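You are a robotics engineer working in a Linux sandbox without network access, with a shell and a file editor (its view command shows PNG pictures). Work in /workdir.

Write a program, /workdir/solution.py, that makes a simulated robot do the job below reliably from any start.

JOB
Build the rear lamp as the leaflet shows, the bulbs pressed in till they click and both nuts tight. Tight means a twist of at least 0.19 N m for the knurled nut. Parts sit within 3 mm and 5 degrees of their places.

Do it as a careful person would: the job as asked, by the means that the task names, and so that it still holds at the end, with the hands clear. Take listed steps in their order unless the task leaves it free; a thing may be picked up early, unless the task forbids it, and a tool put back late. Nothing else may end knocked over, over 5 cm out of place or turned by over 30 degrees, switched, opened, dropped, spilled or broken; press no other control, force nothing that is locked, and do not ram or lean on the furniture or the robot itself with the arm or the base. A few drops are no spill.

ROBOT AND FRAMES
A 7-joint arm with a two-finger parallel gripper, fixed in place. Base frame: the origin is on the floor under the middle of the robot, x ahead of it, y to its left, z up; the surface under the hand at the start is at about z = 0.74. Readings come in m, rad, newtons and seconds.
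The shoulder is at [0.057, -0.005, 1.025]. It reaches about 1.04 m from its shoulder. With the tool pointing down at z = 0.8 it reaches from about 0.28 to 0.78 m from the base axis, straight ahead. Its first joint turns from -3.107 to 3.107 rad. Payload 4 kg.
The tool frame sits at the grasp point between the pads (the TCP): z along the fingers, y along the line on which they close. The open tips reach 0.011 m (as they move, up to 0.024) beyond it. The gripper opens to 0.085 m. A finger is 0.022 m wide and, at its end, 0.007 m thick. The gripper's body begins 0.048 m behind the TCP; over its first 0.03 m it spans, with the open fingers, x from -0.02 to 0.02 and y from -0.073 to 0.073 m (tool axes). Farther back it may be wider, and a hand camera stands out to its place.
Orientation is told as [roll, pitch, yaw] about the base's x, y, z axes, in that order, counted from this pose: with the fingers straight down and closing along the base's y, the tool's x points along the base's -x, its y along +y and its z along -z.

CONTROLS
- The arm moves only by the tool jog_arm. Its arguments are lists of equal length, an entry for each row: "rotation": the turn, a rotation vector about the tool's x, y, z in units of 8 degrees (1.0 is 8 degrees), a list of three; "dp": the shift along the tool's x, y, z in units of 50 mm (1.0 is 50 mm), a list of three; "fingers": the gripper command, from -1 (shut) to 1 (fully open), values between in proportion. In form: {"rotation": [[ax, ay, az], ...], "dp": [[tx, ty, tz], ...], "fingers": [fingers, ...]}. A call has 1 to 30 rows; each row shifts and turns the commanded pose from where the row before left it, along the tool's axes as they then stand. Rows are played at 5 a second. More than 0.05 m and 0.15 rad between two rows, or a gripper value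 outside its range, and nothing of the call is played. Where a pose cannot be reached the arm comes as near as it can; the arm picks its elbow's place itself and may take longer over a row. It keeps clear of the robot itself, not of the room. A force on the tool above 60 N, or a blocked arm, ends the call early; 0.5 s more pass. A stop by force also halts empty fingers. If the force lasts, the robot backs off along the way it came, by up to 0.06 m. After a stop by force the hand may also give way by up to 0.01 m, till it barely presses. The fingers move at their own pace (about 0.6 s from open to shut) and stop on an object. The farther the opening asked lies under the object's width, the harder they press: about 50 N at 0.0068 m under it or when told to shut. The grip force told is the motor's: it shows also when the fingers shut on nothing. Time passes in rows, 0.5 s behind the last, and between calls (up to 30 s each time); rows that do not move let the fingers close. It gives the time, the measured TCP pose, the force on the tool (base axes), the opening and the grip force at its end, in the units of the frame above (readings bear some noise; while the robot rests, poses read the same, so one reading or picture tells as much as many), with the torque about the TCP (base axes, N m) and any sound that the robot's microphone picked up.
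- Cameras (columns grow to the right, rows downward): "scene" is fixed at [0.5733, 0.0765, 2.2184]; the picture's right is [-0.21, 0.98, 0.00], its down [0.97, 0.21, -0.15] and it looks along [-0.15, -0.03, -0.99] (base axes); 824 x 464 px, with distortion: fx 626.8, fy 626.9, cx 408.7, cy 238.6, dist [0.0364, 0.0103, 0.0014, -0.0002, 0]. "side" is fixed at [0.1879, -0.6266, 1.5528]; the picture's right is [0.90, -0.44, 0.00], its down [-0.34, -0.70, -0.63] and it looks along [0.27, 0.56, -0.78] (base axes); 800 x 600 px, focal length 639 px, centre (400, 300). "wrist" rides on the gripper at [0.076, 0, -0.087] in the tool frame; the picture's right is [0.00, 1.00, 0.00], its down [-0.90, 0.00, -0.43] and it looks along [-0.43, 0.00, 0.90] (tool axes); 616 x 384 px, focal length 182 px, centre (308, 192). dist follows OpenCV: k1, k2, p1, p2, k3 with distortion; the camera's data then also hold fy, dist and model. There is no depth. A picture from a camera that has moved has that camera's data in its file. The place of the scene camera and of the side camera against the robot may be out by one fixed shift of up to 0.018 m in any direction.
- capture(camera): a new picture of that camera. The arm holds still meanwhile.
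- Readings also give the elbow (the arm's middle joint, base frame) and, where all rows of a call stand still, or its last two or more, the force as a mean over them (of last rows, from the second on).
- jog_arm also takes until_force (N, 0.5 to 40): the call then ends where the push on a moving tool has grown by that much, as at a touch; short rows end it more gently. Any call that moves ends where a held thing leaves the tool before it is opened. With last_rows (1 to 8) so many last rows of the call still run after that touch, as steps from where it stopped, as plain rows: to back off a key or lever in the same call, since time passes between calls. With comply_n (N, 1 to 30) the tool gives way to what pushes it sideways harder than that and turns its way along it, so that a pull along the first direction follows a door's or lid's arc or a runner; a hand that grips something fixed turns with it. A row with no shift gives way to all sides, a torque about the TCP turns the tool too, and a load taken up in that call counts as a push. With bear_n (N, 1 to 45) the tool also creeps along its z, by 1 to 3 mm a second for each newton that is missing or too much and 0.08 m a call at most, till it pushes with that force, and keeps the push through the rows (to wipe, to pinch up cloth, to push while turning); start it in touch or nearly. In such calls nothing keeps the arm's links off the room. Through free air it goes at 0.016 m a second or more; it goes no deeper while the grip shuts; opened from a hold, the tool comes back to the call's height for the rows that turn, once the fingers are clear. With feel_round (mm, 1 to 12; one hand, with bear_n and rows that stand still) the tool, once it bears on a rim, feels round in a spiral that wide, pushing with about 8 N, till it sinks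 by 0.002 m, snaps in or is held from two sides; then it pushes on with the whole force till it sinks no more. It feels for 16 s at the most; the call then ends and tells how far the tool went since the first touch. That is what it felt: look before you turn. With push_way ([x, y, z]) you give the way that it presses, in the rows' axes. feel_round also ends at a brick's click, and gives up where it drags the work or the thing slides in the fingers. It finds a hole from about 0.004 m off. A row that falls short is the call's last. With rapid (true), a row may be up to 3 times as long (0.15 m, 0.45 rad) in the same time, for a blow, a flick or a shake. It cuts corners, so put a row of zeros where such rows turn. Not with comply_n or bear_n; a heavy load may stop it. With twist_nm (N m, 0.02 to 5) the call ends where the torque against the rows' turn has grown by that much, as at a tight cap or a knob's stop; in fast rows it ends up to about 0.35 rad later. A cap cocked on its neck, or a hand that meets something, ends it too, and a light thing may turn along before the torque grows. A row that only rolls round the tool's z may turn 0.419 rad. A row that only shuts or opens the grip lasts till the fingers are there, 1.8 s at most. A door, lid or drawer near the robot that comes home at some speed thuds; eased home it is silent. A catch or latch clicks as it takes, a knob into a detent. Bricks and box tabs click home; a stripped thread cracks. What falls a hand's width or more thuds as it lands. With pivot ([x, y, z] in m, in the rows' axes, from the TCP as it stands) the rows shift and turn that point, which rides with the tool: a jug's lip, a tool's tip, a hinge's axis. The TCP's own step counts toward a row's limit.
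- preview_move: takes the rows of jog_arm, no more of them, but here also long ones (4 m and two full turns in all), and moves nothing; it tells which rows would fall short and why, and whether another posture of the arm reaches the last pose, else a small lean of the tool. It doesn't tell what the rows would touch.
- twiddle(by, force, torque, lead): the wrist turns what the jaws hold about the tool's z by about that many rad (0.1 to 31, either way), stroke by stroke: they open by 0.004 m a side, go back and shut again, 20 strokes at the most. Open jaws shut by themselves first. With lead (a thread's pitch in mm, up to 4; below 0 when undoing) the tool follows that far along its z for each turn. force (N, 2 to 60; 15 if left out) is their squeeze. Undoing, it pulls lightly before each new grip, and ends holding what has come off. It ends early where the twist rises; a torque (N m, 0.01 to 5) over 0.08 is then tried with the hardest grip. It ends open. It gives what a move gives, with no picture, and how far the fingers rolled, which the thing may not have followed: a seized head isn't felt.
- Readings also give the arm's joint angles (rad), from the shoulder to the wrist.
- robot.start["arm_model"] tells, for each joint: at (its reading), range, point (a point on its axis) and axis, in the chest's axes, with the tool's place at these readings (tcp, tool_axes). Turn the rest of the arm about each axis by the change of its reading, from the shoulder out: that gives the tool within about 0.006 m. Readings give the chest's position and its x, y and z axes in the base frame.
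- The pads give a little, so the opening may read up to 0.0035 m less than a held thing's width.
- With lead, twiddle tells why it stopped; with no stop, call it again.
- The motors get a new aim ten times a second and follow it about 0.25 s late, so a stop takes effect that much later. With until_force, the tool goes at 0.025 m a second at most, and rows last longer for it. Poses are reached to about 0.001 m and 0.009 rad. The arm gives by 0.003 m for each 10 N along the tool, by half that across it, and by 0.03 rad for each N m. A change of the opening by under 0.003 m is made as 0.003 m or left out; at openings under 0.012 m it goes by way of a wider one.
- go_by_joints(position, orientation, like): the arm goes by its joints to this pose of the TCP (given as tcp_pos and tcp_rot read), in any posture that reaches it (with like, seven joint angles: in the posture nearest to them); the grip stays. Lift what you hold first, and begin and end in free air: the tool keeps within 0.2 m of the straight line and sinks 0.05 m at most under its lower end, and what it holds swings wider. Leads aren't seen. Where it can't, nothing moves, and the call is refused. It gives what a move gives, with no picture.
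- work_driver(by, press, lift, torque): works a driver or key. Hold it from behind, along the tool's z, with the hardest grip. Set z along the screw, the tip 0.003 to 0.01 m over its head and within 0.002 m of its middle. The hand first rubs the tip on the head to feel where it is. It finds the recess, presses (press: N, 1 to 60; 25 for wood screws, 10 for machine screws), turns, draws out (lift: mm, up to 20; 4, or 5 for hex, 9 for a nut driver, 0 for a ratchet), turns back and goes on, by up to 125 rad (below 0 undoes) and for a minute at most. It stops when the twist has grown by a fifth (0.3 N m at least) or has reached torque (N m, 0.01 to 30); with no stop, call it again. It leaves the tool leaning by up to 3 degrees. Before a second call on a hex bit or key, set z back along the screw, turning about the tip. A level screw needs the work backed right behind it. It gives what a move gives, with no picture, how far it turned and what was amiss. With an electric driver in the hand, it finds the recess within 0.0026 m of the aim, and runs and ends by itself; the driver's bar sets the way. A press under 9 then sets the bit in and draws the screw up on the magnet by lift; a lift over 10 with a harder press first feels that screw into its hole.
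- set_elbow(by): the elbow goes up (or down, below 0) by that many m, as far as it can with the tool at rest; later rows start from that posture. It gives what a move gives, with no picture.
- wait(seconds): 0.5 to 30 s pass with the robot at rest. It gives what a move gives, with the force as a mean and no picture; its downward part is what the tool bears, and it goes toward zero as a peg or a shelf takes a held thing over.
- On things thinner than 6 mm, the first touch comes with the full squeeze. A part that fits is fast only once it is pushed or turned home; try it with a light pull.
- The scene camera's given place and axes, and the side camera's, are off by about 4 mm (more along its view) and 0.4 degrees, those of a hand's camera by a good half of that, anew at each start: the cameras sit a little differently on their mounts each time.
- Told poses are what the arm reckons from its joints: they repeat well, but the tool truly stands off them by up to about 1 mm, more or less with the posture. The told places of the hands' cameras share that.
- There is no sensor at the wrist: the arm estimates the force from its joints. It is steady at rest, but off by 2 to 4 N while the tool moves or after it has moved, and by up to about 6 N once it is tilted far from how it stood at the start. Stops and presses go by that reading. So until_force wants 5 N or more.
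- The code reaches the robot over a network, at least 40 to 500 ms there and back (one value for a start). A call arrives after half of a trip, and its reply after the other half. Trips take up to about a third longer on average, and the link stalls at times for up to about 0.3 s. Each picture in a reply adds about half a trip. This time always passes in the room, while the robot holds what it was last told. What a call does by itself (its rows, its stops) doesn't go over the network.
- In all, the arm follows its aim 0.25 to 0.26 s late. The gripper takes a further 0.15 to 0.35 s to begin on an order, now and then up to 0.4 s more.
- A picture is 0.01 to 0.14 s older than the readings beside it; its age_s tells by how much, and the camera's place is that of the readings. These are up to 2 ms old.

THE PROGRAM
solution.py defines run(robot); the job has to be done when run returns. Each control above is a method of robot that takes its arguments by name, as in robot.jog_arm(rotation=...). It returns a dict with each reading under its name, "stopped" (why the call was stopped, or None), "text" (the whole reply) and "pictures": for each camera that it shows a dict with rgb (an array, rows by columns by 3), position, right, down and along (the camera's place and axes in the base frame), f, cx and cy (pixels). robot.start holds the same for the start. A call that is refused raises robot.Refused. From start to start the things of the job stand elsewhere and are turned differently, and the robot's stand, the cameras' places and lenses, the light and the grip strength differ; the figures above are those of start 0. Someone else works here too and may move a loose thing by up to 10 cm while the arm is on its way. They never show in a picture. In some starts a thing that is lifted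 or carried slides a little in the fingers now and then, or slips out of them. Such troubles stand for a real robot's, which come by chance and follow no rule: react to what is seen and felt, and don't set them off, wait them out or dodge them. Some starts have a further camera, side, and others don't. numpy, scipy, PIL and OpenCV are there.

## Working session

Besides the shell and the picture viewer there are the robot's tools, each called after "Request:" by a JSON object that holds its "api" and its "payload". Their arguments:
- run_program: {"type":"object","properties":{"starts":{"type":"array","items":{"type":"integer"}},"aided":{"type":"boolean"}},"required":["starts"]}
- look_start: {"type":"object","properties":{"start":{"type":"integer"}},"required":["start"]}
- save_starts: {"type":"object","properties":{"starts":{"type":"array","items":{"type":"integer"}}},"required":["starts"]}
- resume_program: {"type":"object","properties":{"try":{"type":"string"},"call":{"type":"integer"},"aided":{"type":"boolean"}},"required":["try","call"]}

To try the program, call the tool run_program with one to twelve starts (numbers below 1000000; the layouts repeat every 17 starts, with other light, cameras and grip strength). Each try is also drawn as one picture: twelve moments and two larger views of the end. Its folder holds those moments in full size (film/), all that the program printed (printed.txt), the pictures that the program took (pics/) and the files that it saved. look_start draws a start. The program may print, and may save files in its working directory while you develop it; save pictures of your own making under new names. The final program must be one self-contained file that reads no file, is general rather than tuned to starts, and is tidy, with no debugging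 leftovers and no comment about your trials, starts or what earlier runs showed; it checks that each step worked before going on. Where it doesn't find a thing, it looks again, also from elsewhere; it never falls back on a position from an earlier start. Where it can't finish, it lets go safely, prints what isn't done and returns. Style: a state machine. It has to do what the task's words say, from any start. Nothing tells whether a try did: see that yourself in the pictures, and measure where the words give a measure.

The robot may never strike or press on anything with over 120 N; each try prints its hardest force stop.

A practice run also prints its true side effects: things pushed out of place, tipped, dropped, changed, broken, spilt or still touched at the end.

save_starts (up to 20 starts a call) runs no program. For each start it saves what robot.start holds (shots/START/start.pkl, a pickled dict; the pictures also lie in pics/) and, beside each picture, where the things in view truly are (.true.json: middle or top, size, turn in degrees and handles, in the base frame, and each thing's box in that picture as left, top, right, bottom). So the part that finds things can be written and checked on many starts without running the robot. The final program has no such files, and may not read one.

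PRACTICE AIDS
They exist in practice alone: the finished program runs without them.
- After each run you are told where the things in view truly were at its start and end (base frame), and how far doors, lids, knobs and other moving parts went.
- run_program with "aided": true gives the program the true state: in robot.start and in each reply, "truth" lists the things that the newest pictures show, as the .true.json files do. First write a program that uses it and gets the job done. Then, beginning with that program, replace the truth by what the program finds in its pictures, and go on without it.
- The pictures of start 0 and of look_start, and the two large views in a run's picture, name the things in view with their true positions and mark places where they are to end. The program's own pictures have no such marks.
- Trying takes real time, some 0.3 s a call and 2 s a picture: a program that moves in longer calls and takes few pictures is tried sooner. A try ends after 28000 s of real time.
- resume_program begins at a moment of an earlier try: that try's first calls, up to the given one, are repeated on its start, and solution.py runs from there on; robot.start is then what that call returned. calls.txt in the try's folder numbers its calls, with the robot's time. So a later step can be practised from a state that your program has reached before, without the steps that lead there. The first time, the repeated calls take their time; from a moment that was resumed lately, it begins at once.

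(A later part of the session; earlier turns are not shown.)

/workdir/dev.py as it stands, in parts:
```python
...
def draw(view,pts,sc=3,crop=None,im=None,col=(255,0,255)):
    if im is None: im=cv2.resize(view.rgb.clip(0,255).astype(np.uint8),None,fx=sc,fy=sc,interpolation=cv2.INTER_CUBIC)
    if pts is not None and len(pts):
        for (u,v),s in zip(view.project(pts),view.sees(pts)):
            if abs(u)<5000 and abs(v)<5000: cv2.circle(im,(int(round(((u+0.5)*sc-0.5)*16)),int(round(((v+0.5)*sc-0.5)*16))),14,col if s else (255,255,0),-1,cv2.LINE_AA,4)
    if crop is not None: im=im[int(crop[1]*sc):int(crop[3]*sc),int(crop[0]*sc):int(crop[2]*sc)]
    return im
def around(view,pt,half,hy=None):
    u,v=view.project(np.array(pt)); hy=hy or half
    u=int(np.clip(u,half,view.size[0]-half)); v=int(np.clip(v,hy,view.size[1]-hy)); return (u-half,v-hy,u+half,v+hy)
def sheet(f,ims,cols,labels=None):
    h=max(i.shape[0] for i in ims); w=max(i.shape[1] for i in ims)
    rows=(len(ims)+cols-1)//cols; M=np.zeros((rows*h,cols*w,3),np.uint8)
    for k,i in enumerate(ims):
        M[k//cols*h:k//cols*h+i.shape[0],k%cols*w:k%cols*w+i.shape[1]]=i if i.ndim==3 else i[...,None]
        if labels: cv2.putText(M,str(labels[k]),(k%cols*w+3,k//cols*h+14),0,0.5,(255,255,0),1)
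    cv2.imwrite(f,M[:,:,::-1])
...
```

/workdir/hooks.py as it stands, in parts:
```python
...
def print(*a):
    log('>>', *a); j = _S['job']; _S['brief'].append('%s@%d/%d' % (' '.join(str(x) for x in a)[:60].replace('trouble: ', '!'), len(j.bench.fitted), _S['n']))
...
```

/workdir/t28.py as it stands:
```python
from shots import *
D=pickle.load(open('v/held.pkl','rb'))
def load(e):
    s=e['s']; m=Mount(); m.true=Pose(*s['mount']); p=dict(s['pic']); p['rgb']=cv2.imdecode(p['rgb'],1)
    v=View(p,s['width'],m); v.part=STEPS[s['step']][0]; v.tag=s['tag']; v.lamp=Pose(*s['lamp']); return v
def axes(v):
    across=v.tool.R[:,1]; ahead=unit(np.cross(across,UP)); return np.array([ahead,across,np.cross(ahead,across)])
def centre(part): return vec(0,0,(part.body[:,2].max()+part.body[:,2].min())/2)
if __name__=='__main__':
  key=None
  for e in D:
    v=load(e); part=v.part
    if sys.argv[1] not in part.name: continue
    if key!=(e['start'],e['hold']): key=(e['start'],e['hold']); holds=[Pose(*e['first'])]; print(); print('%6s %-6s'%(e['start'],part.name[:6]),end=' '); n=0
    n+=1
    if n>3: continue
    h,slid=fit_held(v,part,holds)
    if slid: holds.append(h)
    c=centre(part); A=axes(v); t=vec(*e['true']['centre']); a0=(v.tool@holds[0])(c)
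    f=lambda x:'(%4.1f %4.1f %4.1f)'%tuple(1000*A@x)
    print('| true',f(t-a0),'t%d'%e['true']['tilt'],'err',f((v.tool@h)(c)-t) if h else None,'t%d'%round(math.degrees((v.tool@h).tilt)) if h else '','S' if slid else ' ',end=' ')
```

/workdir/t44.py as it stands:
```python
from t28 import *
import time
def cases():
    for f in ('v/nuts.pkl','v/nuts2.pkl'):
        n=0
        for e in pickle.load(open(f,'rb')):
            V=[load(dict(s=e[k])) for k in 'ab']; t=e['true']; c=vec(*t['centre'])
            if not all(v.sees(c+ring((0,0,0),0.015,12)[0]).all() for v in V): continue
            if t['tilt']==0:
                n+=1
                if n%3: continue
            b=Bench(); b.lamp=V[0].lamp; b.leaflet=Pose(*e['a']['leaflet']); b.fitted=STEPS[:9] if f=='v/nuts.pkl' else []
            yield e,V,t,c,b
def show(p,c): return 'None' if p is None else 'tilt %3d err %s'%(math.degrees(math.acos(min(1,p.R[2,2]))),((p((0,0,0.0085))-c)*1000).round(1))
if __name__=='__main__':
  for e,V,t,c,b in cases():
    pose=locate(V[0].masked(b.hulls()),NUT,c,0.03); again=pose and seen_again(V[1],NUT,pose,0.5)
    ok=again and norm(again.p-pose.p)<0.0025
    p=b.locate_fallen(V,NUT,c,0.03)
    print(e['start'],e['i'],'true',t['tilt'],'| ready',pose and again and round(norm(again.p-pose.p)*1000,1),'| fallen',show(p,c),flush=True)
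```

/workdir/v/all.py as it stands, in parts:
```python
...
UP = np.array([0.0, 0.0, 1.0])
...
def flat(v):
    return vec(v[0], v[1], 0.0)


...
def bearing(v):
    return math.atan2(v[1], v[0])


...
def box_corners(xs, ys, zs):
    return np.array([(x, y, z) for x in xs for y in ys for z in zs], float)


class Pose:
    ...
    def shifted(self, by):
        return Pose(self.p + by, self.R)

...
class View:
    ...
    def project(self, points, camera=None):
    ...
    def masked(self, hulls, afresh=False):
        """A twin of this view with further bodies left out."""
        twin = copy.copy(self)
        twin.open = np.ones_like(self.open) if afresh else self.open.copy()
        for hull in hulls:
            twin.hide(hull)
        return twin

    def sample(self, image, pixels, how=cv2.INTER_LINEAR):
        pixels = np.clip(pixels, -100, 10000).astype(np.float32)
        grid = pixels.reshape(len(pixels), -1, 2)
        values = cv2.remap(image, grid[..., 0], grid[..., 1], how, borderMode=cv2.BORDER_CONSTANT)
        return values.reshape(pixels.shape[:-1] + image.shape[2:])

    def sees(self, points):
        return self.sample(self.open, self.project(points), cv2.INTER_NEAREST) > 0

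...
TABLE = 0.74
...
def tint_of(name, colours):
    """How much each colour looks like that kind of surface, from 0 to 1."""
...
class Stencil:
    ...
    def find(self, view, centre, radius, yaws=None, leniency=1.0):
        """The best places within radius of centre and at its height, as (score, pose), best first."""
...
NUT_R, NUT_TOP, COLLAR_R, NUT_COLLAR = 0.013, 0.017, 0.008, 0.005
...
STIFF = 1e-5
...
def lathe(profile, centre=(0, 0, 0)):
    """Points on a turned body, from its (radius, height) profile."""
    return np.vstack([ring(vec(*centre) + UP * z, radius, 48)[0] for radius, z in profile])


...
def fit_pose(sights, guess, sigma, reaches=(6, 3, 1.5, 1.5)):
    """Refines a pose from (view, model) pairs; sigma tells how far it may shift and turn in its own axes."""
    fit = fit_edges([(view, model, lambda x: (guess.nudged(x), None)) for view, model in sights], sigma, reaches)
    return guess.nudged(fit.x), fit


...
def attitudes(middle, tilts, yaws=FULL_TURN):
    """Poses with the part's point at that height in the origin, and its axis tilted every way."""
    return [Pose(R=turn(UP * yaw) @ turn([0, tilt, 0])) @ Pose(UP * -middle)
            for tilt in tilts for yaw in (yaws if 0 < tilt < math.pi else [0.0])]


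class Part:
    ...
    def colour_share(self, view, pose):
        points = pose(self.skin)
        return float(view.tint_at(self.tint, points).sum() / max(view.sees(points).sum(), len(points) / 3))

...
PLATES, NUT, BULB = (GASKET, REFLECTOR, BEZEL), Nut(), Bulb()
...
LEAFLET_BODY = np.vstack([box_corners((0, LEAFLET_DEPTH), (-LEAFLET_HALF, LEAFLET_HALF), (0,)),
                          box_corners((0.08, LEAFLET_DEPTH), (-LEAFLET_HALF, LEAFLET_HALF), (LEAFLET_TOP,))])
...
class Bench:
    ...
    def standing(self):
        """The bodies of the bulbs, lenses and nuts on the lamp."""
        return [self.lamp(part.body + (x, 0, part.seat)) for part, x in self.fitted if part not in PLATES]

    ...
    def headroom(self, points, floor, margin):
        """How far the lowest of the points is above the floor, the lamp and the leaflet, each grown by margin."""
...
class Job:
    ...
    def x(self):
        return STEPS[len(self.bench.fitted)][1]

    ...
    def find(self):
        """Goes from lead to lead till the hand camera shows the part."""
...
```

```bash
cd /workdir && cat > t45.py <<'E'
from t44 import *
def face_stats(view,pose):
    z,r=(NUT_TOP,NUT_R) if pose.R[2,2]>0 else (0.0,0.0075)
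    def shade(radii):
        P=pose(lathe([(q,z) for q in radii])); return view.sample(view.soft,view.project(P[view.sees(P)])) if view.sees(P).any() else np.zeros((1,3))
    hole,face,beyond=shade([0.0008]),shade([0.0052,(0.0052+r-0.0018)/2,r-0.0018]),shade([r+0.0028])
    m=np.median(face,0); like=lambda c:(np.abs(c-m).max(1)<0.17*m.mean()).mean()
    return hole.mean()/m.mean(),like(face),like(beyond)
ARC=np.linspace(-0.85,0.85,9)
WHEEL=np.array([(-r*math.sqrt(1-s*s),r*s,z) for r,zs,ss in ((NUT_R,(0.008,0.0107,0.0133,0.016),ARC),(0.0075,(0.001,0.0035),ARC)) for z in zs for s in ss])
HALO=np.vstack([box_corners((-0.011,),np.linspace(-0.009,0.009,7),(0.02,)),box_corners((-0.005,),(-0.011,0.011),(0.0,0.003)),box_corners((-0.004,),(-0.016,0.016),(0.009,0.015)),box_corners((-0.006,),(-0.004,0,0.004),(-0.003,))])
GRID=box_corners(range(-3,4),range(-3,4),(0,))
def on_rim(views,c,hw=0.6):
    G=[(v,tint_of('grey',v.soft)*v.open) for v in views]
    def rate(pose,shifts):
        return sum(w*v.sample(g,v.project(pose(P)+shifts[:,None])).mean(1) for v,g in G for P,w in ((WHEEL,1),(HALO,-hw)))/len(views)
    best=[]
    for A in attitudes(0.011,(math.pi/2,),np.radians(np.arange(0,360,10))):
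        pose=A.shifted(flat(c)+UP*(TABLE+NUT_R))
        for step in (0.0025,0.0007):
            s=rate(pose,GRID*step); pose=pose.shifted(GRID[s.argmax()]*step)
        best.append((s.max(),pose))
    b=max(best,key=lambda o:o[0]); opp=max(o[0] for o in best if o[1].R[:,2]@b[1].R[:,2]<0)
    return b[0],b[1],opp
if __name__=='__main__':
  ims=[];L=[]
  for e,V,t,c,b in cases():
    out=[]
    for tilt in (0,math.pi):
        A=attitudes(0.0085,(tilt,))[0].shifted(flat(c)+UP*(TABLE+0.0085))
        p,f=fit_pose([(v,NUT.edges) for v in V],A,(0.003,0.003,0.0003,0.002,0.002,STIFF),(3,2,1.5))
        out.append(' '.join('%.2f/%.2f/%.2f'%face_stats(v,p) for v in V)+' sh %.2f'%f.share)
    s,p,opp=on_rim(V,c+(0.003,-0.002,0))
    print('%2d %3d true %3d | up %s | inv %s | rim %.2f opp %.2f'%(e['start'],e['i'],t['tilt'],*out,s,opp),((p((0,0,0.0085))-c)*1000).round(1)[:2] if t['tilt']==90 else '',round((math.degrees(bearing(p.R[:,2]))-t['yaw'])%180-90) if t['tilt']==90 else '',flush=True)
    if t['tilt']==90: ims.append(draw(V[0],p(WHEEL),5,around(V[0],c,20))); L.append('%d.%d'%(e['start'],e['i']))
  sheet('v/a.png',ims,7,L)
E
time python3 t45.py | sort -k4 -n
```

```text
 0  13 true   0 | up 0.02/0.85/0.00 0.03/1.00/0.00 sh 0.91 | inv 0.02/0.87/0.83 0.03/1.00/1.00 sh 0.52 | rim 0.80 opp 0.79  
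 2  10 true   0 | up 0.07/1.00/0.00 0.02/1.00/0.00 sh 0.81 | inv 0.08/1.00/1.00 0.01/1.00/1.00 sh 0.46 | rim 0.87 opp 0.78  
 2  16 true   0 | up 0.03/1.00/0.00 0.02/1.00/0.00 sh 0.80 | inv 0.04/1.00/1.00 0.02/1.00/1.00 sh 0.44 | rim 0.86 opp 0.79  
 3  13 true   0 | up 0.02/0.88/0.00 0.03/1.00/0.00 sh 0.81 | inv 0.02/1.00/0.79 0.03/1.00/1.00 sh 0.55 | rim 0.83 opp 0.81  
 5  34 true   0 | up 0.02/1.00/0.00 0.20/1.00/0.00 sh 0.81 | inv 0.02/1.00/1.00 0.20/1.00/1.00 sh 0.45 | rim 0.77 opp 0.74  
 6  38 true   0 | up 0.01/1.00/0.00 0.05/0.94/0.00 sh 0.82 | inv 0.02/1.00/1.00 0.05/1.00/1.00 sh 0.46 | rim 0.79 opp 0.79  
 7  13 true   0 | up 0.13/1.00/0.00 0.15/1.00/0.00 sh 0.80 | inv 0.24/1.00/1.00 0.19/1.00/1.00 sh 0.43 | rim 0.84 opp 0.79  
 9  13 true   0 | up 0.04/0.38/0.00 0.07/1.00/0.00 sh 0.88 | inv 0.09/0.50/0.29 0.06/1.00/1.00 sh 0.48 | rim 0.81 opp 0.78  
12  10 true   0 | up 0.15/0.74/0.00 0.28/1.00/0.00 sh 0.75 | inv 0.27/0.95/0.85 0.35/1.00/1.00 sh 0.36 | rim 0.80 opp 0.78  
13  13 true   0 | up 0.11/1.00/0.00 0.23/1.00/0.00 sh 0.90 | inv 0.11/1.00/1.00 0.26/1.00/1.00 sh 0.44 | rim 0.77 opp 0.76  
15  13 true   0 | up 0.09/0.37/0.00 0.21/1.00/0.00 sh 0.78 | inv 0.11/0.39/0.48 0.26/1.00/1.00 sh 0.32 | rim 0.80 opp 0.78  
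69 171 true   0 | up 0.02/0.79/0.00 0.06/1.00/0.00 sh 0.86 | inv 0.01/0.81/0.73 0.07/1.00/1.00 sh 0.48 | rim 0.82 opp 0.78  
71 149 true   0 | up 0.02/0.47/0.00 0.10/1.00/0.00 sh 0.93 | inv 0.03/0.51/0.42 0.12/1.00/1.00 sh 0.41 | rim 0.81 opp 0.80  
72 138 true   0 | up 0.14/1.00/0.00 0.12/1.00/0.00 sh 0.89 | inv 0.45/0.96/0.88 0.33/1.00/1.00 sh 0.45 | rim 0.88 opp 0.80  
73 122 true   0 | up 0.02/0.44/0.00 0.04/1.00/0.00 sh 0.85 | inv 0.01/0.49/0.44 0.04/1.00/1.00 sh 0.48 | rim 0.78 opp 0.77  
74 144 true   0 | up 0.09/0.80/0.00 0.20/1.00/0.00 sh 0.86 | inv 0.10/0.99/0.65 0.22/1.00/1.00 sh 0.46 | rim 0.81 opp 0.79  
74 167 true   0 | up 0.20/1.00/0.00 0.27/1.00/0.00 sh 0.73 | inv 0.21/1.00/1.00 0.30/1.00/1.00 sh 0.45 | rim 0.78 opp 0.77  
74 204 true   0 | up 0.11/0.72/0.00 0.20/1.00/0.00 sh 0.83 | inv 0.14/0.88/0.60 0.24/1.00/1.00 sh 0.42 | rim 0.78 opp 0.77  
74 249 true   0 | up 0.09/0.71/0.00 0.17/1.00/0.00 sh 0.88 | inv 0.10/0.79/0.67 0.18/1.00/1.00 sh 0.45 | rim 0.79 opp 0.77  
76 135 true   0 | up 0.02/1.00/0.00 0.03/1.00/0.00 sh 0.80 | inv 0.02/1.00/1.00 0.03/1.00/1.00 sh 0.48 | rim 0.82 opp 0.80  
77 163 true   0 | up 0.09/1.00/0.00 0.07/1.00/0.00 sh 0.93 | inv 0.34/0.98/0.92 0.20/1.00/1.00 sh 0.46 | rim 0.87 opp 0.78  
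77 165 true   0 | up 0.04/0.97/0.00 0.01/1.00/0.00 sh 0.90 | inv 0.04/1.00/1.00 0.01/1.00/1.00 sh 0.48 | rim 0.80 opp 0.79  
80 291 true   0 | up 0.16/1.00/0.00 0.24/1.00/0.00 sh 0.77 | inv 0.38/0.87/0.85 0.40/1.00/0.98 sh 0.39 | rim 0.82 opp 0.77  
82 147 true   0 | up 0.01/0.60/0.00 0.08/1.00/0.00 sh 0.81 | inv 0.01/0.71/0.50 0.09/1.00/1.00 sh 0.47 | rim 0.79 opp 0.78  
83 147 true   0 | up 0.02/0.26/0.00 0.04/1.00/0.00 sh 0.74 | inv 0.02/0.26/0.23 0.04/1.00/1.00 sh 0.42 | rim 0.74 opp 0.72  
84 171 true   0 | up 0.06/0.46/0.00 0.13/1.00/0.00 sh 0.84 | inv 0.07/0.55/0.46 0.14/1.00/1.00 sh 0.43 | rim 0.82 opp 0.79  
 0  19 true  24 | up 0.10/1.00/0.15 1.22/0.17/0.12 sh 0.56 | inv 1.01/0.77/0.60 1.17/0.03/0.08 sh 0.35 | rim 0.74 opp 0.70  
 0  22 true  24 | up 0.12/0.95/0.00 1.12/0.53/0.25 sh 0.48 | inv 0.94/0.76/0.81 1.03/0.59/0.29 sh 0.27 | rim 0.78 opp 0.72  
 9  28 true  42 | up 1.02/0.58/0.00 0.97/0.77/0.08 sh 0.39 | inv 0.99/0.57/0.50 1.01/0.79/0.60 sh 0.27 | rim 0.82 opp 0.80  
13  22 true  43 | up 1.03/0.65/0.06 1.03/0.62/0.04 sh 0.42 | inv 1.00/0.76/0.54 1.06/0.58/0.58 sh 0.36 | rim 0.75 opp 0.74  
 0  19 true  90 | up 0.96/0.13/0.04 1.38/0.22/0.02 sh 0.56 | inv 0.66/0.29/0.10 1.17/0.38/0.02 sh 0.54 | rim 0.85 opp 0.76 [-0.6  0.5] 0
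 0  34 true  90 | up 1.28/0.24/0.00 1.60/0.12/0.04 sh 0.48 | inv 0.99/0.80/0.00 1.10/0.61/0.12 sh 0.43 | rim 0.88 opp 0.73 [ 1.4 -0.4] -1
 2  19 true  90 | up 1.71/0.15/0.29 0.81/0.15/0.21 sh 0.58 | inv 0.92/0.26/0.17 0.79/0.15/0.10 sh 0.50 | rim 0.86 opp 0.75 [0.2 1.2] -2
 2  25 true  90 | up 1.43/0.20/0.00 1.55/0.23/0.00 sh 0.52 | inv 0.96/0.43/0.15 1.06/0.47/0.02 sh 0.56 | rim 0.97 opp 0.80 [0.6 0.7] 1
 2  28 true  90 | up 1.40/0.19/0.02 1.20/0.34/0.33 sh 0.51 | inv 1.02/0.26/0.08 1.00/0.37/0.00 sh 0.57 | rim 0.97 opp 0.81 [ 0.6 -0.4] 1
 2  30 true  90 | up 1.74/0.26/0.00 1.52/0.28/0.60 sh 0.52 | inv 1.04/0.35/0.10 1.20/0.35/0.06 sh 0.54 | rim 0.96 opp 0.82 [ 0.6 -0.4] 1
 2  33 true  90 | up 1.56/0.12/0.00 0.84/0.17/0.08 sh 0.49 | inv 1.28/0.28/0.06 1.07/0.29/0.08 sh 0.47 | rim 0.95 opp 0.78 [ 0.7 -0. ] -2
 2  36 true  90 | up 1.47/0.15/0.00 0.77/0.17/0.10 sh 0.48 | inv 1.13/0.29/0.12 0.75/0.22/0.15 sh 0.49 | rim 0.95 opp 0.77 [ 0.7 -0. ] -2
 5  22 true  90 | up 1.05/0.19/0.12 0.90/0.21/0.08 sh 0.57 | inv 0.81/0.19/0.12 0.77/0.21/0.08 sh 0.60 | rim 0.81 opp 0.79 [ 0.9 -0.7] 2
 5  28 true  90 | up 1.30/0.12/0.17 1.07/0.13/0.15 sh 0.53 | inv 1.06/0.21/0.08 0.97/0.17/0.15 sh 0.60 | rim 0.84 opp 0.73 [ 1.1 -0.4] -10
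 6  16 true  90 | up 1.73/0.15/0.00 1.31/0.24/0.10 sh 0.55 | inv 1.19/0.42/0.12 1.12/0.24/0.15 sh 0.44 | rim 0.96 opp 0.80 [1.4 1.3] -5
 6  22 true  90 | up 1.16/0.22/0.04 1.18/0.34/0.56 sh 0.49 | inv 1.01/0.31/0.19 0.97/0.58/0.19 sh 0.57 | rim 0.95 opp 0.81 [-0.1  0.9] 1
 6  31 true  90 | up 1.45/0.24/0.08 1.11/0.08/0.00 sh 0.57 | inv 1.16/0.35/0.08 0.92/0.20/0.12 sh 0.54 | rim 0.90 opp 0.68 [0.3 1.4] -6
 6  33 true  90 | up 1.30/0.25/0.08 1.09/0.33/0.00 sh 0.53 | inv 1.16/0.51/0.08 0.85/0.44/0.35 sh 0.44 | rim 0.92 opp 0.78 [-0.1  0.9] 4
 7  31 true  90 | up 1.26/0.24/0.08 1.41/0.22/0.00 sh 0.47 | inv 0.98/0.59/0.15 1.03/0.44/0.12 sh 0.44 | rim 0.96 opp 0.80 [1.4 0.3] 2
 7  33 true  90 | up 1.26/0.13/0.06 0.99/0.20/0.00 sh 0.48 | inv 1.01/0.51/0.23 0.88/0.37/0.31 sh 0.43 | rim 0.97 opp 0.81 [0.7 0.3] 2
 7  36 true  90 | up 1.13/0.15/0.00 1.29/0.25/0.00 sh 0.38 | inv 0.79/0.42/0.27 1.06/0.42/0.19 sh 0.40 | rim 0.99 opp 0.81 [ 0.8 -0.2] -2
 9  25 true  90 | up 1.16/0.10/0.00 1.60/0.23/0.48 sh 0.48 | inv 0.87/0.30/0.15 1.20/0.26/0.08 sh 0.46 | rim 0.95 opp 0.80 [ 0.5 -0.2] 0
13  13 true  90 | up 0.93/0.14/0.00 1.44/0.15/0.19 sh 0.56 | inv 0.91/0.35/0.19 1.17/0.45/0.17 sh 0.54 | rim 0.96 opp 0.79 [ 0.4 -1.6] 1
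71 149 true  90 | up 1.13/0.17/0.33 0.63/0.04/0.08 sh 0.57 | inv 0.79/0.38/0.19 0.57/0.16/0.10 sh 0.57 | rim 0.89 opp 0.77 [-0.1 -1.1] -6
71 160 true  90 | up 1.30/0.26/0.12 0.61/0.14/0.21 sh 0.53 | inv 1.06/0.38/0.25 0.40/0.19/0.15 sh 0.48 | rim 0.91 opp 0.79 [ 0.2 -1.5] 4
71 168 true  90 | up 1.10/0.13/0.02 1.23/0.17/0.02 sh 0.55 | inv 0.95/0.23/0.12 0.89/0.30/0.00 sh 0.50 | rim 0.96 opp 0.78 [ 1.3 -1.1] -2
71 183 true  90 | up 0.95/0.13/0.00 1.29/0.15/0.17 sh 0.48 | inv 0.77/0.28/0.23 0.90/0.40/0.15 sh 0.47 | rim 0.96 opp 0.80 [ 1.3 -1.1] -3
71 187 true  90 | up 1.36/0.16/0.00 1.45/0.14/0.31 sh 0.45 | inv 0.92/0.26/0.15 0.93/0.44/0.15 sh 0.52 | rim 0.95 opp 0.80 [ 1.3 -1.1] -3
72 138 true  90 | up 1.35/0.13/0.06 1.09/0.19/0.08 sh 0.51 | inv 1.07/0.26/0.19 0.87/0.26/0.10 sh 0.46 | rim 0.90 opp 0.78 [1.3 0.3] 0
72 140 true  90 | up 1.43/0.19/0.00 1.44/0.38/0.02 sh 0.46 | inv 1.03/0.64/0.17 1.04/0.65/0.23 sh 0.43 | rim 0.91 opp 0.77 [-0.1  1.4] 0
84 138 true  90 | up 1.23/0.20/0.08 1.27/0.19/0.56 sh 0.47 | inv 1.10/0.22/0.10 1.11/0.34/0.06 sh 0.51 | rim 0.93 opp 0.78 [-0.8 -0.4] -2
84 143 true  90 | up 1.22/0.17/0.27 1.25/0.20/0.67 sh 0.52 | inv 0.93/0.32/0.10 1.03/0.40/0.08 sh 0.52 | rim 0.94 opp 0.79 [-0.8 -0.4] -2
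84 192 true  90 | up 1.37/0.28/0.00 1.52/0.10/0.29 sh 0.43 | inv 1.16/0.77/0.21 1.02/0.58/0.25 sh 0.45 | rim 0.91 opp 0.74 [-0.7  0.2] 0
84 235 true  90 | up 1.46/0.19/0.00 1.69/0.14/0.08 sh 0.47 | inv 1.12/0.77/0.15 1.13/0.53/0.23 sh 0.46 | rim 0.91 opp 0.73 [-0.7  0.2] 0
 0  22 true 180 | up 0.06/0.62/0.00 0.09/0.39/0.00 sh 0.54 | inv 0.05/1.00/0.40 0.07/1.00/0.19 sh 0.74 | rim 0.78 opp 0.76  
 0  25 true 180 | up 0.15/0.50/0.00 0.23/0.33/0.00 sh 0.55 | inv 0.07/1.00/0.25 0.12/1.00/0.19 sh 0.74 | rim 0.78 opp 0.75  
 0  28 true 180 | up 0.34/0.53/0.00 0.42/0.28/0.00 sh 0.45 | inv 0.13/1.00/0.23 0.18/1.00/0.08 sh 0.67 | rim 0.81 opp 0.76  
 0  28 true 180 | up 0.37/0.56/0.00 0.41/0.51/0.00 sh 0.29 | inv 0.13/1.00/0.00 0.15/1.00/0.12 sh 0.65 | rim 0.78 opp 0.71  
 0  31 true 180 | up 0.64/0.43/0.00 0.79/0.31/0.00 sh 0.43 | inv 0.28/1.00/0.00 0.34/1.00/0.12 sh 0.65 | rim 0.76 opp 0.75  
 0  34 true 180 | up 0.04/0.58/0.00 0.07/0.43/0.00 sh 0.39 | inv 0.04/1.00/0.00 0.07/1.00/0.19 sh 0.67 | rim 0.82 opp 0.75  
 2  22 true 180 | up 0.05/0.75/0.00 0.05/0.53/0.00 sh 0.68 | inv 0.05/1.00/0.35 0.06/1.00/0.15 sh 0.89 | rim 0.78 opp 0.76  
 7  19 true 180 | up 0.32/0.76/0.00 0.41/0.76/0.00 sh 0.54 | inv 0.27/1.00/0.25 0.38/1.00/0.08 sh 0.63 | rim 0.82 opp 0.79  
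 7  22 true 180 | up 0.16/0.56/0.00 0.33/0.65/0.00 sh 0.55 | inv 0.10/0.83/0.33 0.24/1.00/0.10 sh 0.68 | rim 0.80 opp 0.77  
 7  25 true 180 | up 0.31/0.40/0.00 0.43/0.61/0.00 sh 0.52 | inv 0.15/0.97/0.21 0.28/1.00/0.15 sh 0.60 | rim 0.80 opp 0.76  
 7  42 true 180 | up 0.12/0.64/0.00 0.22/0.67/0.00 sh 0.49 | inv 0.10/1.00/0.29 0.18/1.00/0.15 sh 0.64 | rim 0.79 opp 0.76  
 9  22 true 180 | up 0.25/0.54/0.00 0.36/0.56/0.00 sh 0.48 | inv 0.11/1.00/0.17 0.20/1.00/0.12 sh 0.63 | rim 0.78 opp 0.76  
13  25 true 180 | up 0.01/0.61/0.00 0.19/0.65/0.00 sh 0.62 | inv 0.00/1.00/0.31 0.17/1.00/0.12 sh 0.78 | rim 0.79 opp 0.72  
real	0m14.145s
user	0m12.109s
sys	0m1.106s
```

View /workdir/v/a.png

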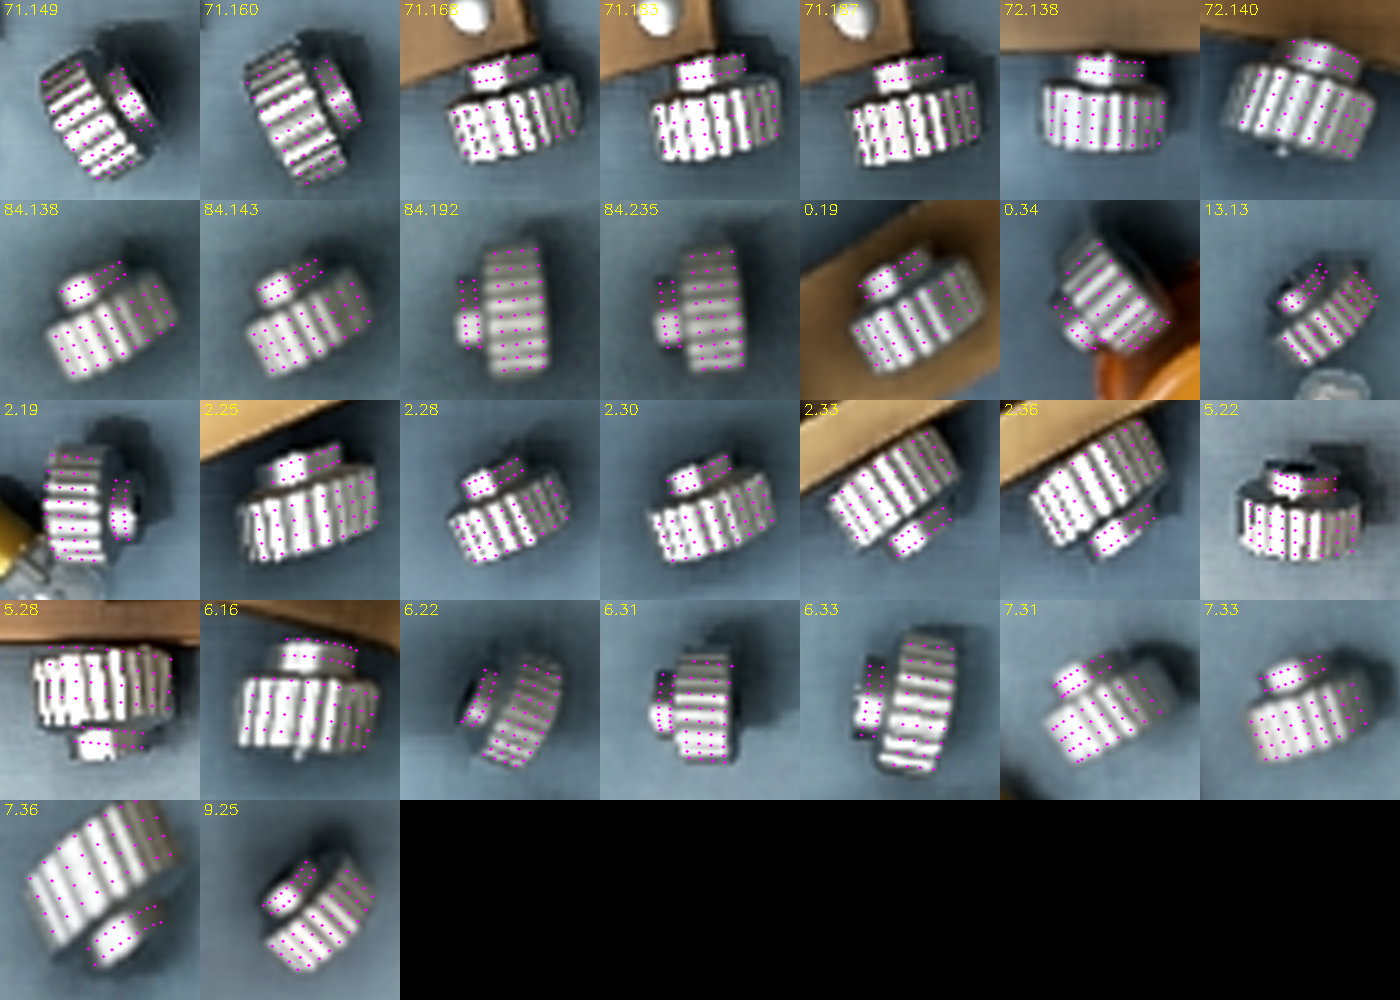

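```bash
cd /workdir && cat > t46.py <<'E'
from t45 import *
part=NUT; R=[]
part.attitudes=attitudes(0.011,(0,0.4,0.75,math.pi))
for e,V,t,c,b in cases():
    views=[v.masked(b.standing()+[b.leaflet(LEAFLET_BODY)]) for v in V]; t0=time.time()
    spots=[(score*min(part.colour_share(view,spot@part.attitudes[0]) for view in views),spot) for height in np.arange(0.008,0.085,0.007) for score,spot in part.blob.find(views[0],flat(c)+UP*(TABLE+height),0.03)]
    spots=[s for _,s in sorted(spots,key=lambda x:-x[0])[:6]]
    sights=[(v,part.edges) for v in views]
    rough=[fit_pose(sights,s@a,part.tumble,(6,3,1.5)) for s in spots for a in part.attitudes]
    rough=[(p,f,[face_stats(v,p) for v in views]) for p,f in rough]
    keep=sorted([r for r in rough if max(s[0] for s in r[2])<0.6],key=lambda r:-r[1].merit)[:8]
    fits=[fit_pose(sights,p,part.tumble,(3,2,1.5,1.5)) for p,_,_ in keep]
    fits=[(p,f,[face_stats(v,p) for v in views],b.headroom(p(part.body),TABLE,0.0)) for p,f in fits]
    print('%2d %3d true %3d'%(e['start'],e['i'],t['tilt']),'spot0 %s'%((spots[0].p-c)*1000).round() if spots else None,'|',' '.join('%d:%d/%.2f/h%.1f/e%.1f/z%d'%(math.degrees(math.acos(min(1,p.R[2,2]))),f.merit,f.share,max(x[0] for x in s),max(x[1]-x[2] for x in s),h*1000) for p,f,s,h in sorted(fits,key=lambda x:-x[1].merit)[:5]),flush=True)
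E
time python3 t46.py | sort -k4 -n
```

```text
 0  13 true   0 spot0 [1. 0. 0.] | 3:106/0.94/h0.0/e1.0/z0 7:104/0.93/h0.0/e1.0/z0 4:104/0.93/h0.0/e1.0/z0 7:100/0.92/h0.0/e1.0/z0 7:100/0.92/h0.0/e1.0/z0
 2  10 true   0 spot0 [0. 2. 0.] | 2:86/0.86/h0.1/e1.0/z0 3:86/0.86/h0.1/e1.0/z0 2:84/0.85/h0.1/e1.0/z0 2:84/0.85/h0.1/e1.0/z0 3:84/0.85/h0.1/e1.0/z0
 2  16 true   0 spot0 [0. 0. 7.] | 13:84/0.85/h0.0/e1.0/z0 12:82/0.84/h0.0/e1.0/z0 14:82/0.84/h0.0/e1.0/z0 12:78/0.82/h0.0/e1.0/z0 6:76/0.82/h0.0/e1.0/z0
 3  13 true   0 spot0 [ 0.  0. 14.] | 6:102/0.93/h0.0/e1.0/z0 6:100/0.92/h0.0/e1.0/z0 6:96/0.90/h0.0/e1.0/z0 6:96/0.90/h0.0/e1.0/z0 6:92/0.88/h0.0/e1.0/z0
 5  34 true   0 spot0 [-2. -2.  0.] | 6:96/0.90/h0.2/e1.0/z0 5:96/0.90/h0.2/e1.0/z0 7:94/0.89/h0.2/e1.0/z0 10:94/0.89/h0.2/e1.0/z-1 6:92/0.88/h0.2/e1.0/z0
 6  38 true   0 spot0 [ 0.  0. 14.] | 10:102/0.93/h0.1/e1.0/z-1 10:102/0.93/h0.1/e1.0/z-1 10:102/0.93/h0.1/e1.0/z-1 10:100/0.92/h0.1/e1.0/z-1 10:100/0.92/h0.1/e1.0/z-1
 7  13 true   0 spot0 [2. 0. 7.] | 4:90/0.88/h0.1/e1.0/z0 4:90/0.88/h0.1/e1.0/z0 4:88/0.87/h0.1/e1.0/z0 4:88/0.87/h0.1/e1.0/z0 4:84/0.85/h0.1/e1.0/z0
 9  13 true   0 spot0 [2. 3. 0.] | 9:94/0.89/h0.1/e1.0/z0 7:94/0.89/h0.1/e1.0/z0 7:94/0.89/h0.1/e1.0/z0 7:94/0.89/h0.1/e1.0/z0 1:90/0.88/h0.1/e1.0/z0
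12  10 true   0 spot0 [-5.  0.  0.] | 3:62/0.76/h0.3/e1.0/z0 3:62/0.76/h0.3/e1.0/z0 3:60/0.75/h0.3/e1.0/z0 3:60/0.75/h0.3/e1.0/z0 3:60/0.75/h0.3/e1.0/z0
13  13 true   0 spot0 [ 2.  0. 14.] | 6:100/0.92/h0.2/e1.0/z0 9:98/0.91/h0.2/e1.0/z-1 9:98/0.91/h0.2/e1.0/z-1 10:96/0.90/h0.2/e1.0/z-1 10:96/0.90/h0.2/e1.0/z-1
15  13 true   0 spot0 [0. 3. 0.] | 9:88/0.87/h0.2/e1.0/z0 9:88/0.87/h0.2/e1.0/z0 9:86/0.86/h0.2/e1.0/z0 6:84/0.85/h0.2/e1.0/z0 9:82/0.84/h0.2/e1.0/z0
69 171 true   0 spot0 [-1.  2.  0.] | 4:106/0.94/h0.0/e1.0/z0 4:106/0.94/h0.0/e1.0/z0 4:106/0.94/h0.0/e1.0/z0 4:106/0.94/h0.0/e1.0/z0 4:106/0.94/h0.0/e1.0/z0
71 149 true   0 spot0 [-15.  25.  56.] | 
72 138 true   0 spot0 [-2.  0.  7.] | 3:104/0.93/h0.1/e1.0/z0 3:102/0.93/h0.1/e1.0/z0 3:102/0.93/h0.1/e1.0/z0 3:102/0.93/h0.1/e1.0/z0 3:100/0.92/h0.1/e1.0/z0
73 122 true   0 spot0 [-1.  2.  0.] | 5:98/0.91/h0.0/e1.0/z0 10:98/0.91/h0.0/e1.0/z-1 9:94/0.89/h0.0/e1.0/z0 8:94/0.89/h0.0/e1.0/z0 9:94/0.89/h0.0/e1.0/z0
74 144 true   0 spot0 [-1.  0.  0.] | 5:100/0.92/h0.2/e1.0/z0 4:100/0.92/h0.2/e1.0/z0 3:96/0.90/h0.2/e1.0/z0 3:96/0.90/h0.2/e1.0/z0 3:96/0.90/h0.2/e1.0/z0
74 167 true   0 spot0 [ 0. -2. 14.] | 8:72/0.80/h0.3/e1.0/z0 9:70/0.79/h0.3/e1.0/z0 11:64/0.77/h0.3/e1.0/z-1 11:62/0.76/h0.3/e1.0/z-1 9:62/0.76/h0.3/e1.0/z-1
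74 204 true   0 spot0 [-3. -2.  0.] | 3:94/0.89/h0.2/e1.0/z0 4:90/0.88/h0.2/e1.0/z0 4:88/0.87/h0.2/e1.0/z0 3:86/0.86/h0.2/e1.0/z0 3:86/0.86/h0.2/e1.0/z0
74 249 true   0 spot0 [-3. -2.  0.] | 3:92/0.88/h0.2/e1.0/z0 2:92/0.88/h0.2/e1.0/z0 3:88/0.87/h0.2/e1.0/z0 2:88/0.87/h0.2/e1.0/z0 3:86/0.86/h0.2/e1.0/z0
76 135 true   0 spot0 [0. 0. 7.] | 9:96/0.90/h0.0/e1.0/z0 9:94/0.89/h0.0/e1.0/z0 6:86/0.86/h0.0/e1.0/z0 5:86/0.86/h0.0/e1.0/z0 5:86/0.86/h0.0/e1.0/z0
77 163 true   0 spot0 [0. 2. 7.] | 2:104/0.93/h0.1/e1.0/z0 2:104/0.93/h0.1/e1.0/z0 2:104/0.93/h0.1/e1.0/z0 3:102/0.93/h0.1/e1.0/z0 2:102/0.93/h0.1/e1.0/z0
77 165 true   0 spot0 [-2.  0.  0.] | 0:104/0.93/h0.0/e1.0/z0 1:100/0.92/h0.0/e1.0/z0 2:100/0.92/h0.0/e1.0/z0 3:98/0.91/h0.0/e1.0/z0 1:98/0.91/h0.0/e1.0/z0
80 291 true   0 spot0 [0. 0. 7.] | 4:98/0.91/h0.2/e1.0/z-1 4:96/0.90/h0.2/e1.0/z-1 4:96/0.90/h0.2/e1.0/z-1 5:96/0.90/h0.2/e1.0/z-1 4:96/0.90/h0.2/e1.0/z-1
82 147 true   0 spot0 [3. 0. 0.] | 6:106/0.94/h0.1/e1.0/z0 4:104/0.93/h0.1/e1.0/z0 6:102/0.93/h0.1/e1.0/z0 6:102/0.93/h0.1/e1.0/z0 4:100/0.92/h0.1/e1.0/z0
83 147 true   0 spot0 [0. 3. 0.] | 9:86/0.86/h0.0/e1.0/z0 11:84/0.85/h0.0/e1.0/z0 11:82/0.84/h0.0/e1.0/z0 11:82/0.84/h0.0/e1.0/z0 11:80/0.83/h0.0/e1.0/z0
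84 171 true   0 spot0 [-1.  3.  0.] | 4:104/0.93/h0.1/e1.0/z0 4:102/0.93/h0.1/e1.0/z0 4:102/0.93/h0.1/e1.0/z0 4:102/0.93/h0.1/e1.0/z0 4:102/0.93/h0.1/e1.0/z0
 0  19 true  24 spot0 [2. 2. 6.] | 23:96/0.90/h0.1/e1.0/z11 23:94/0.89/h0.1/e1.0/z11 23:92/0.88/h0.1/e1.0/z11 23:92/0.88/h0.1/e1.0/z11 23:90/0.88/h0.1/e1.0/z11
 0  22 true  24 spot0 [ 2.  0. -1.] | 22:106/0.94/h0.1/e0.9/z12 22:104/0.93/h0.1/e0.9/z12 22:104/0.93/h0.1/e0.9/z12 22:102/0.93/h0.1/e0.9/z12 22:102/0.93/h0.1/e0.9/z12
 9  28 true  42 spot0 [-3.  2. -3.] | 39:100/0.92/h0.1/e1.0/z0 39:100/0.92/h0.1/e1.0/z0 39:98/0.91/h0.1/e1.0/z0 39:98/0.91/h0.1/e1.0/z0 39:98/0.91/h0.1/e1.0/z0
13  22 true  43 spot0 [ 0.  3. -3.] | 41:112/0.83/h0.1/e0.9/z0 41:112/0.83/h0.1/e0.9/z0 41:110/0.83/h0.1/e0.9/z0 41:110/0.83/h0.1/e0.9/z0 41:106/0.82/h0.1/e0.9/z0
 0  19 true  90 spot0 [ -3.   3. -11.] | 
 0  34 true  90 spot0 [0. 0. 2.] | 
 2  19 true  90 spot0 [-3.  3.  2.] | 
 2  25 true  90 spot0 [-1.  0.  2.] | 
 2  28 true  90 spot0 [-4.  2. -5.] | 
 2  30 true  90 spot0 [-3.  0. -5.] | 
 2  33 true  90 spot0 [-1.  5. -5.] | 
 2  36 true  90 spot0 [-1.  3.  2.] | 
 5  22 true  90 spot0 [-8.  2. -5.] | 59:44/0.64/h0.5/e0.2/z0 48:28/0.62/h0.6/e0.0/z-2 52:4/0.51/h0.5/e-0.0/z-1
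 5  28 true  90 spot0 [-3.  3. -5.] | 
 6  16 true  90 spot0 [-2.  2. -5.] | 
 6  22 true  90 spot0 [-2. -2.  9.] | 
 6  31 true  90 spot0 [-3.  0.  2.] | 
 6  33 true  90 spot0 [-2. -2.  2.] | 
 7  31 true  90 spot0 [-3.  2.  2.] | 
 7  33 true  90 spot0 [-3.  0.  2.] | 
 7  36 true  90 spot0 [-2.  2.  9.] | 
 9  25 true  90 spot0 [-3.  3.  2.] | 
13  13 true  90 spot0 [-26. -15.   2.] | 
71 149 true  90 spot0 [-3. -2.  2.] | 
71 160 true  90 spot0 [-2. -2.  2.] | 
71 168 true  90 spot0 [-5.  2. -5.] | 
71 183 true  90 spot0 [-3. -2. -5.] | 
71 187 true  90 spot0 [-3.  0. -5.] | 
72 138 true  90 spot0 [-3.  0. -5.] | 
72 140 true  90 spot0 [-2.  2.  2.] | 
84 138 true  90 spot0 [-6.  2. -5.] | 
84 143 true  90 spot0 [-6.  2. -5.] | 
84 192 true  90 spot0 [-4. -2.  2.] | 
84 235 true  90 spot0 [-3. -2.  9.] | 
 0  22 true 180 spot0 [-2.  2.  0.] | 179:82/0.74/h0.1/e0.8/z0 3:50/0.71/h0.5/e0.6/z-6 4:48/0.70/h0.5/e0.6/z-6 3:48/0.70/h0.5/e0.6/z-6 3:48/0.70/h0.5/e0.6/z-6
 0  25 true 180 spot0 [-2.  3.  0.] | 17:52/0.72/h0.1/e0.8/z-3 17:50/0.71/h0.1/e0.8/z-3 0:50/0.71/h0.8/e0.6/z-5 2:44/0.68/h0.8/e0.6/z-5 19:44/0.68/h0.2/e0.7/z-3
 0  28 true 180 spot0 [-2.  3.  0.] | 27:42/0.62/h0.2/e0.8/z-1 27:36/0.61/h0.2/e0.8/z-1 27:36/0.61/h0.2/e0.8/z-1 27:34/0.60/h0.2/e0.8/z-1 27:34/0.60/h0.2/e0.8/z-1
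 0  28 true 180 spot0 [-2.  3.  0.] | 29:32/0.60/h0.2/e0.7/z-2 29:28/0.58/h0.3/e0.6/z-2 24:26/0.58/h0.1/e0.7/z-2 26:26/0.58/h0.3/e0.7/z-5 26:24/0.57/h0.3/e0.7/z-5
 0  31 true 180 spot0 [0. 5. 0.] | 25:50/0.65/h0.4/e0.8/z-2 26:44/0.63/h0.4/e0.8/z-3 26:40/0.62/h0.5/e0.8/z-5 26:40/0.62/h0.5/e0.8/z-5 26:38/0.61/h0.5/e0.8/z-5
 0  34 true 180 spot0 [-2.  3.  0.] | 21:18/0.55/h0.1/e0.7/z-2 24:16/0.57/h0.2/e0.6/z0 24:16/0.57/h0.1/e0.6/z-1 29:10/0.53/h0.1/e0.6/z0 32:2/0.51/h0.5/e0.3/z0
 2  22 true 180 spot0 [-1.  0.  0.] | 179:144/0.93/h0.1/e0.9/z0 179:144/0.93/h0.1/e0.9/z0 2:68/0.78/h0.2/e0.7/z-4 1:68/0.78/h0.2/e0.7/z-4 1:66/0.78/h0.2/e0.7/z-4
 7  19 true 180 spot0 [-2.  2.  0.] | 18:54/0.66/h0.4/e0.8/z-1 25:30/0.59/h0.3/e0.9/z-2 31:30/0.62/h0.5/e0.8/z-2 26:28/0.58/h0.4/e0.8/z-1 28:26/0.61/h0.5/e0.8/z-3
 7  22 true 180 spot0 [-3.  2.  0.] | 22:42/0.68/h0.2/e0.7/z-2 2:38/0.66/h0.9/e0.5/z-6 23:30/0.62/h0.2/e0.8/z-2 9:28/0.62/h0.4/e0.6/z1 29:14/0.56/h0.8/e0.6/z-4
 7  25 true 180 spot0 [-2.  2.  0.] | 25:40/0.67/h0.4/e0.7/z-2 31:18/0.57/h0.3/e0.8/z-1 31:18/0.57/h0.3/e0.8/z-1 34:-4/0.48/h0.7/e0.6/z-3 53:-8/0.47/h0.4/e0.5/z0
 7  42 true 180 spot0 [-2.  0.  0.] | 177:60/0.68/h0.2/e0.9/z0 17:52/0.72/h0.2/e0.8/z-2 15:44/0.68/h0.6/e0.7/z-5 23:40/0.67/h0.2/e0.7/z-1 49:12/0.55/h0.2/e0.8/z0
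 9  22 true 180 spot0 [-2.  3.  0.] | 28:44/0.68/h0.2/e0.8/z-2 29:42/0.68/h0.2/e0.8/z-2 28:40/0.67/h0.2/e0.8/z-2 28:38/0.66/h0.2/e0.8/z-1 31:38/0.66/h0.4/e0.7/z-3
13  25 true 180 spot0 [0. 2. 0.] | 179:100/0.80/h0.2/e0.9/z0 6:90/0.88/h0.6/e0.7/z-5 5:88/0.87/h0.6/e0.7/z-5 6:86/0.86/h0.6/e0.7/z-5 7:82/0.84/h0.5/e0.7/z-5/workdir/t45.py:8: RuntimeWarning: invalid value encountered in scalar divide
  return hole.mean()/m.mean(),like(face),like(beyond)

real	2m33.232s
user	2m23.999s
sys	0m0.792s
```

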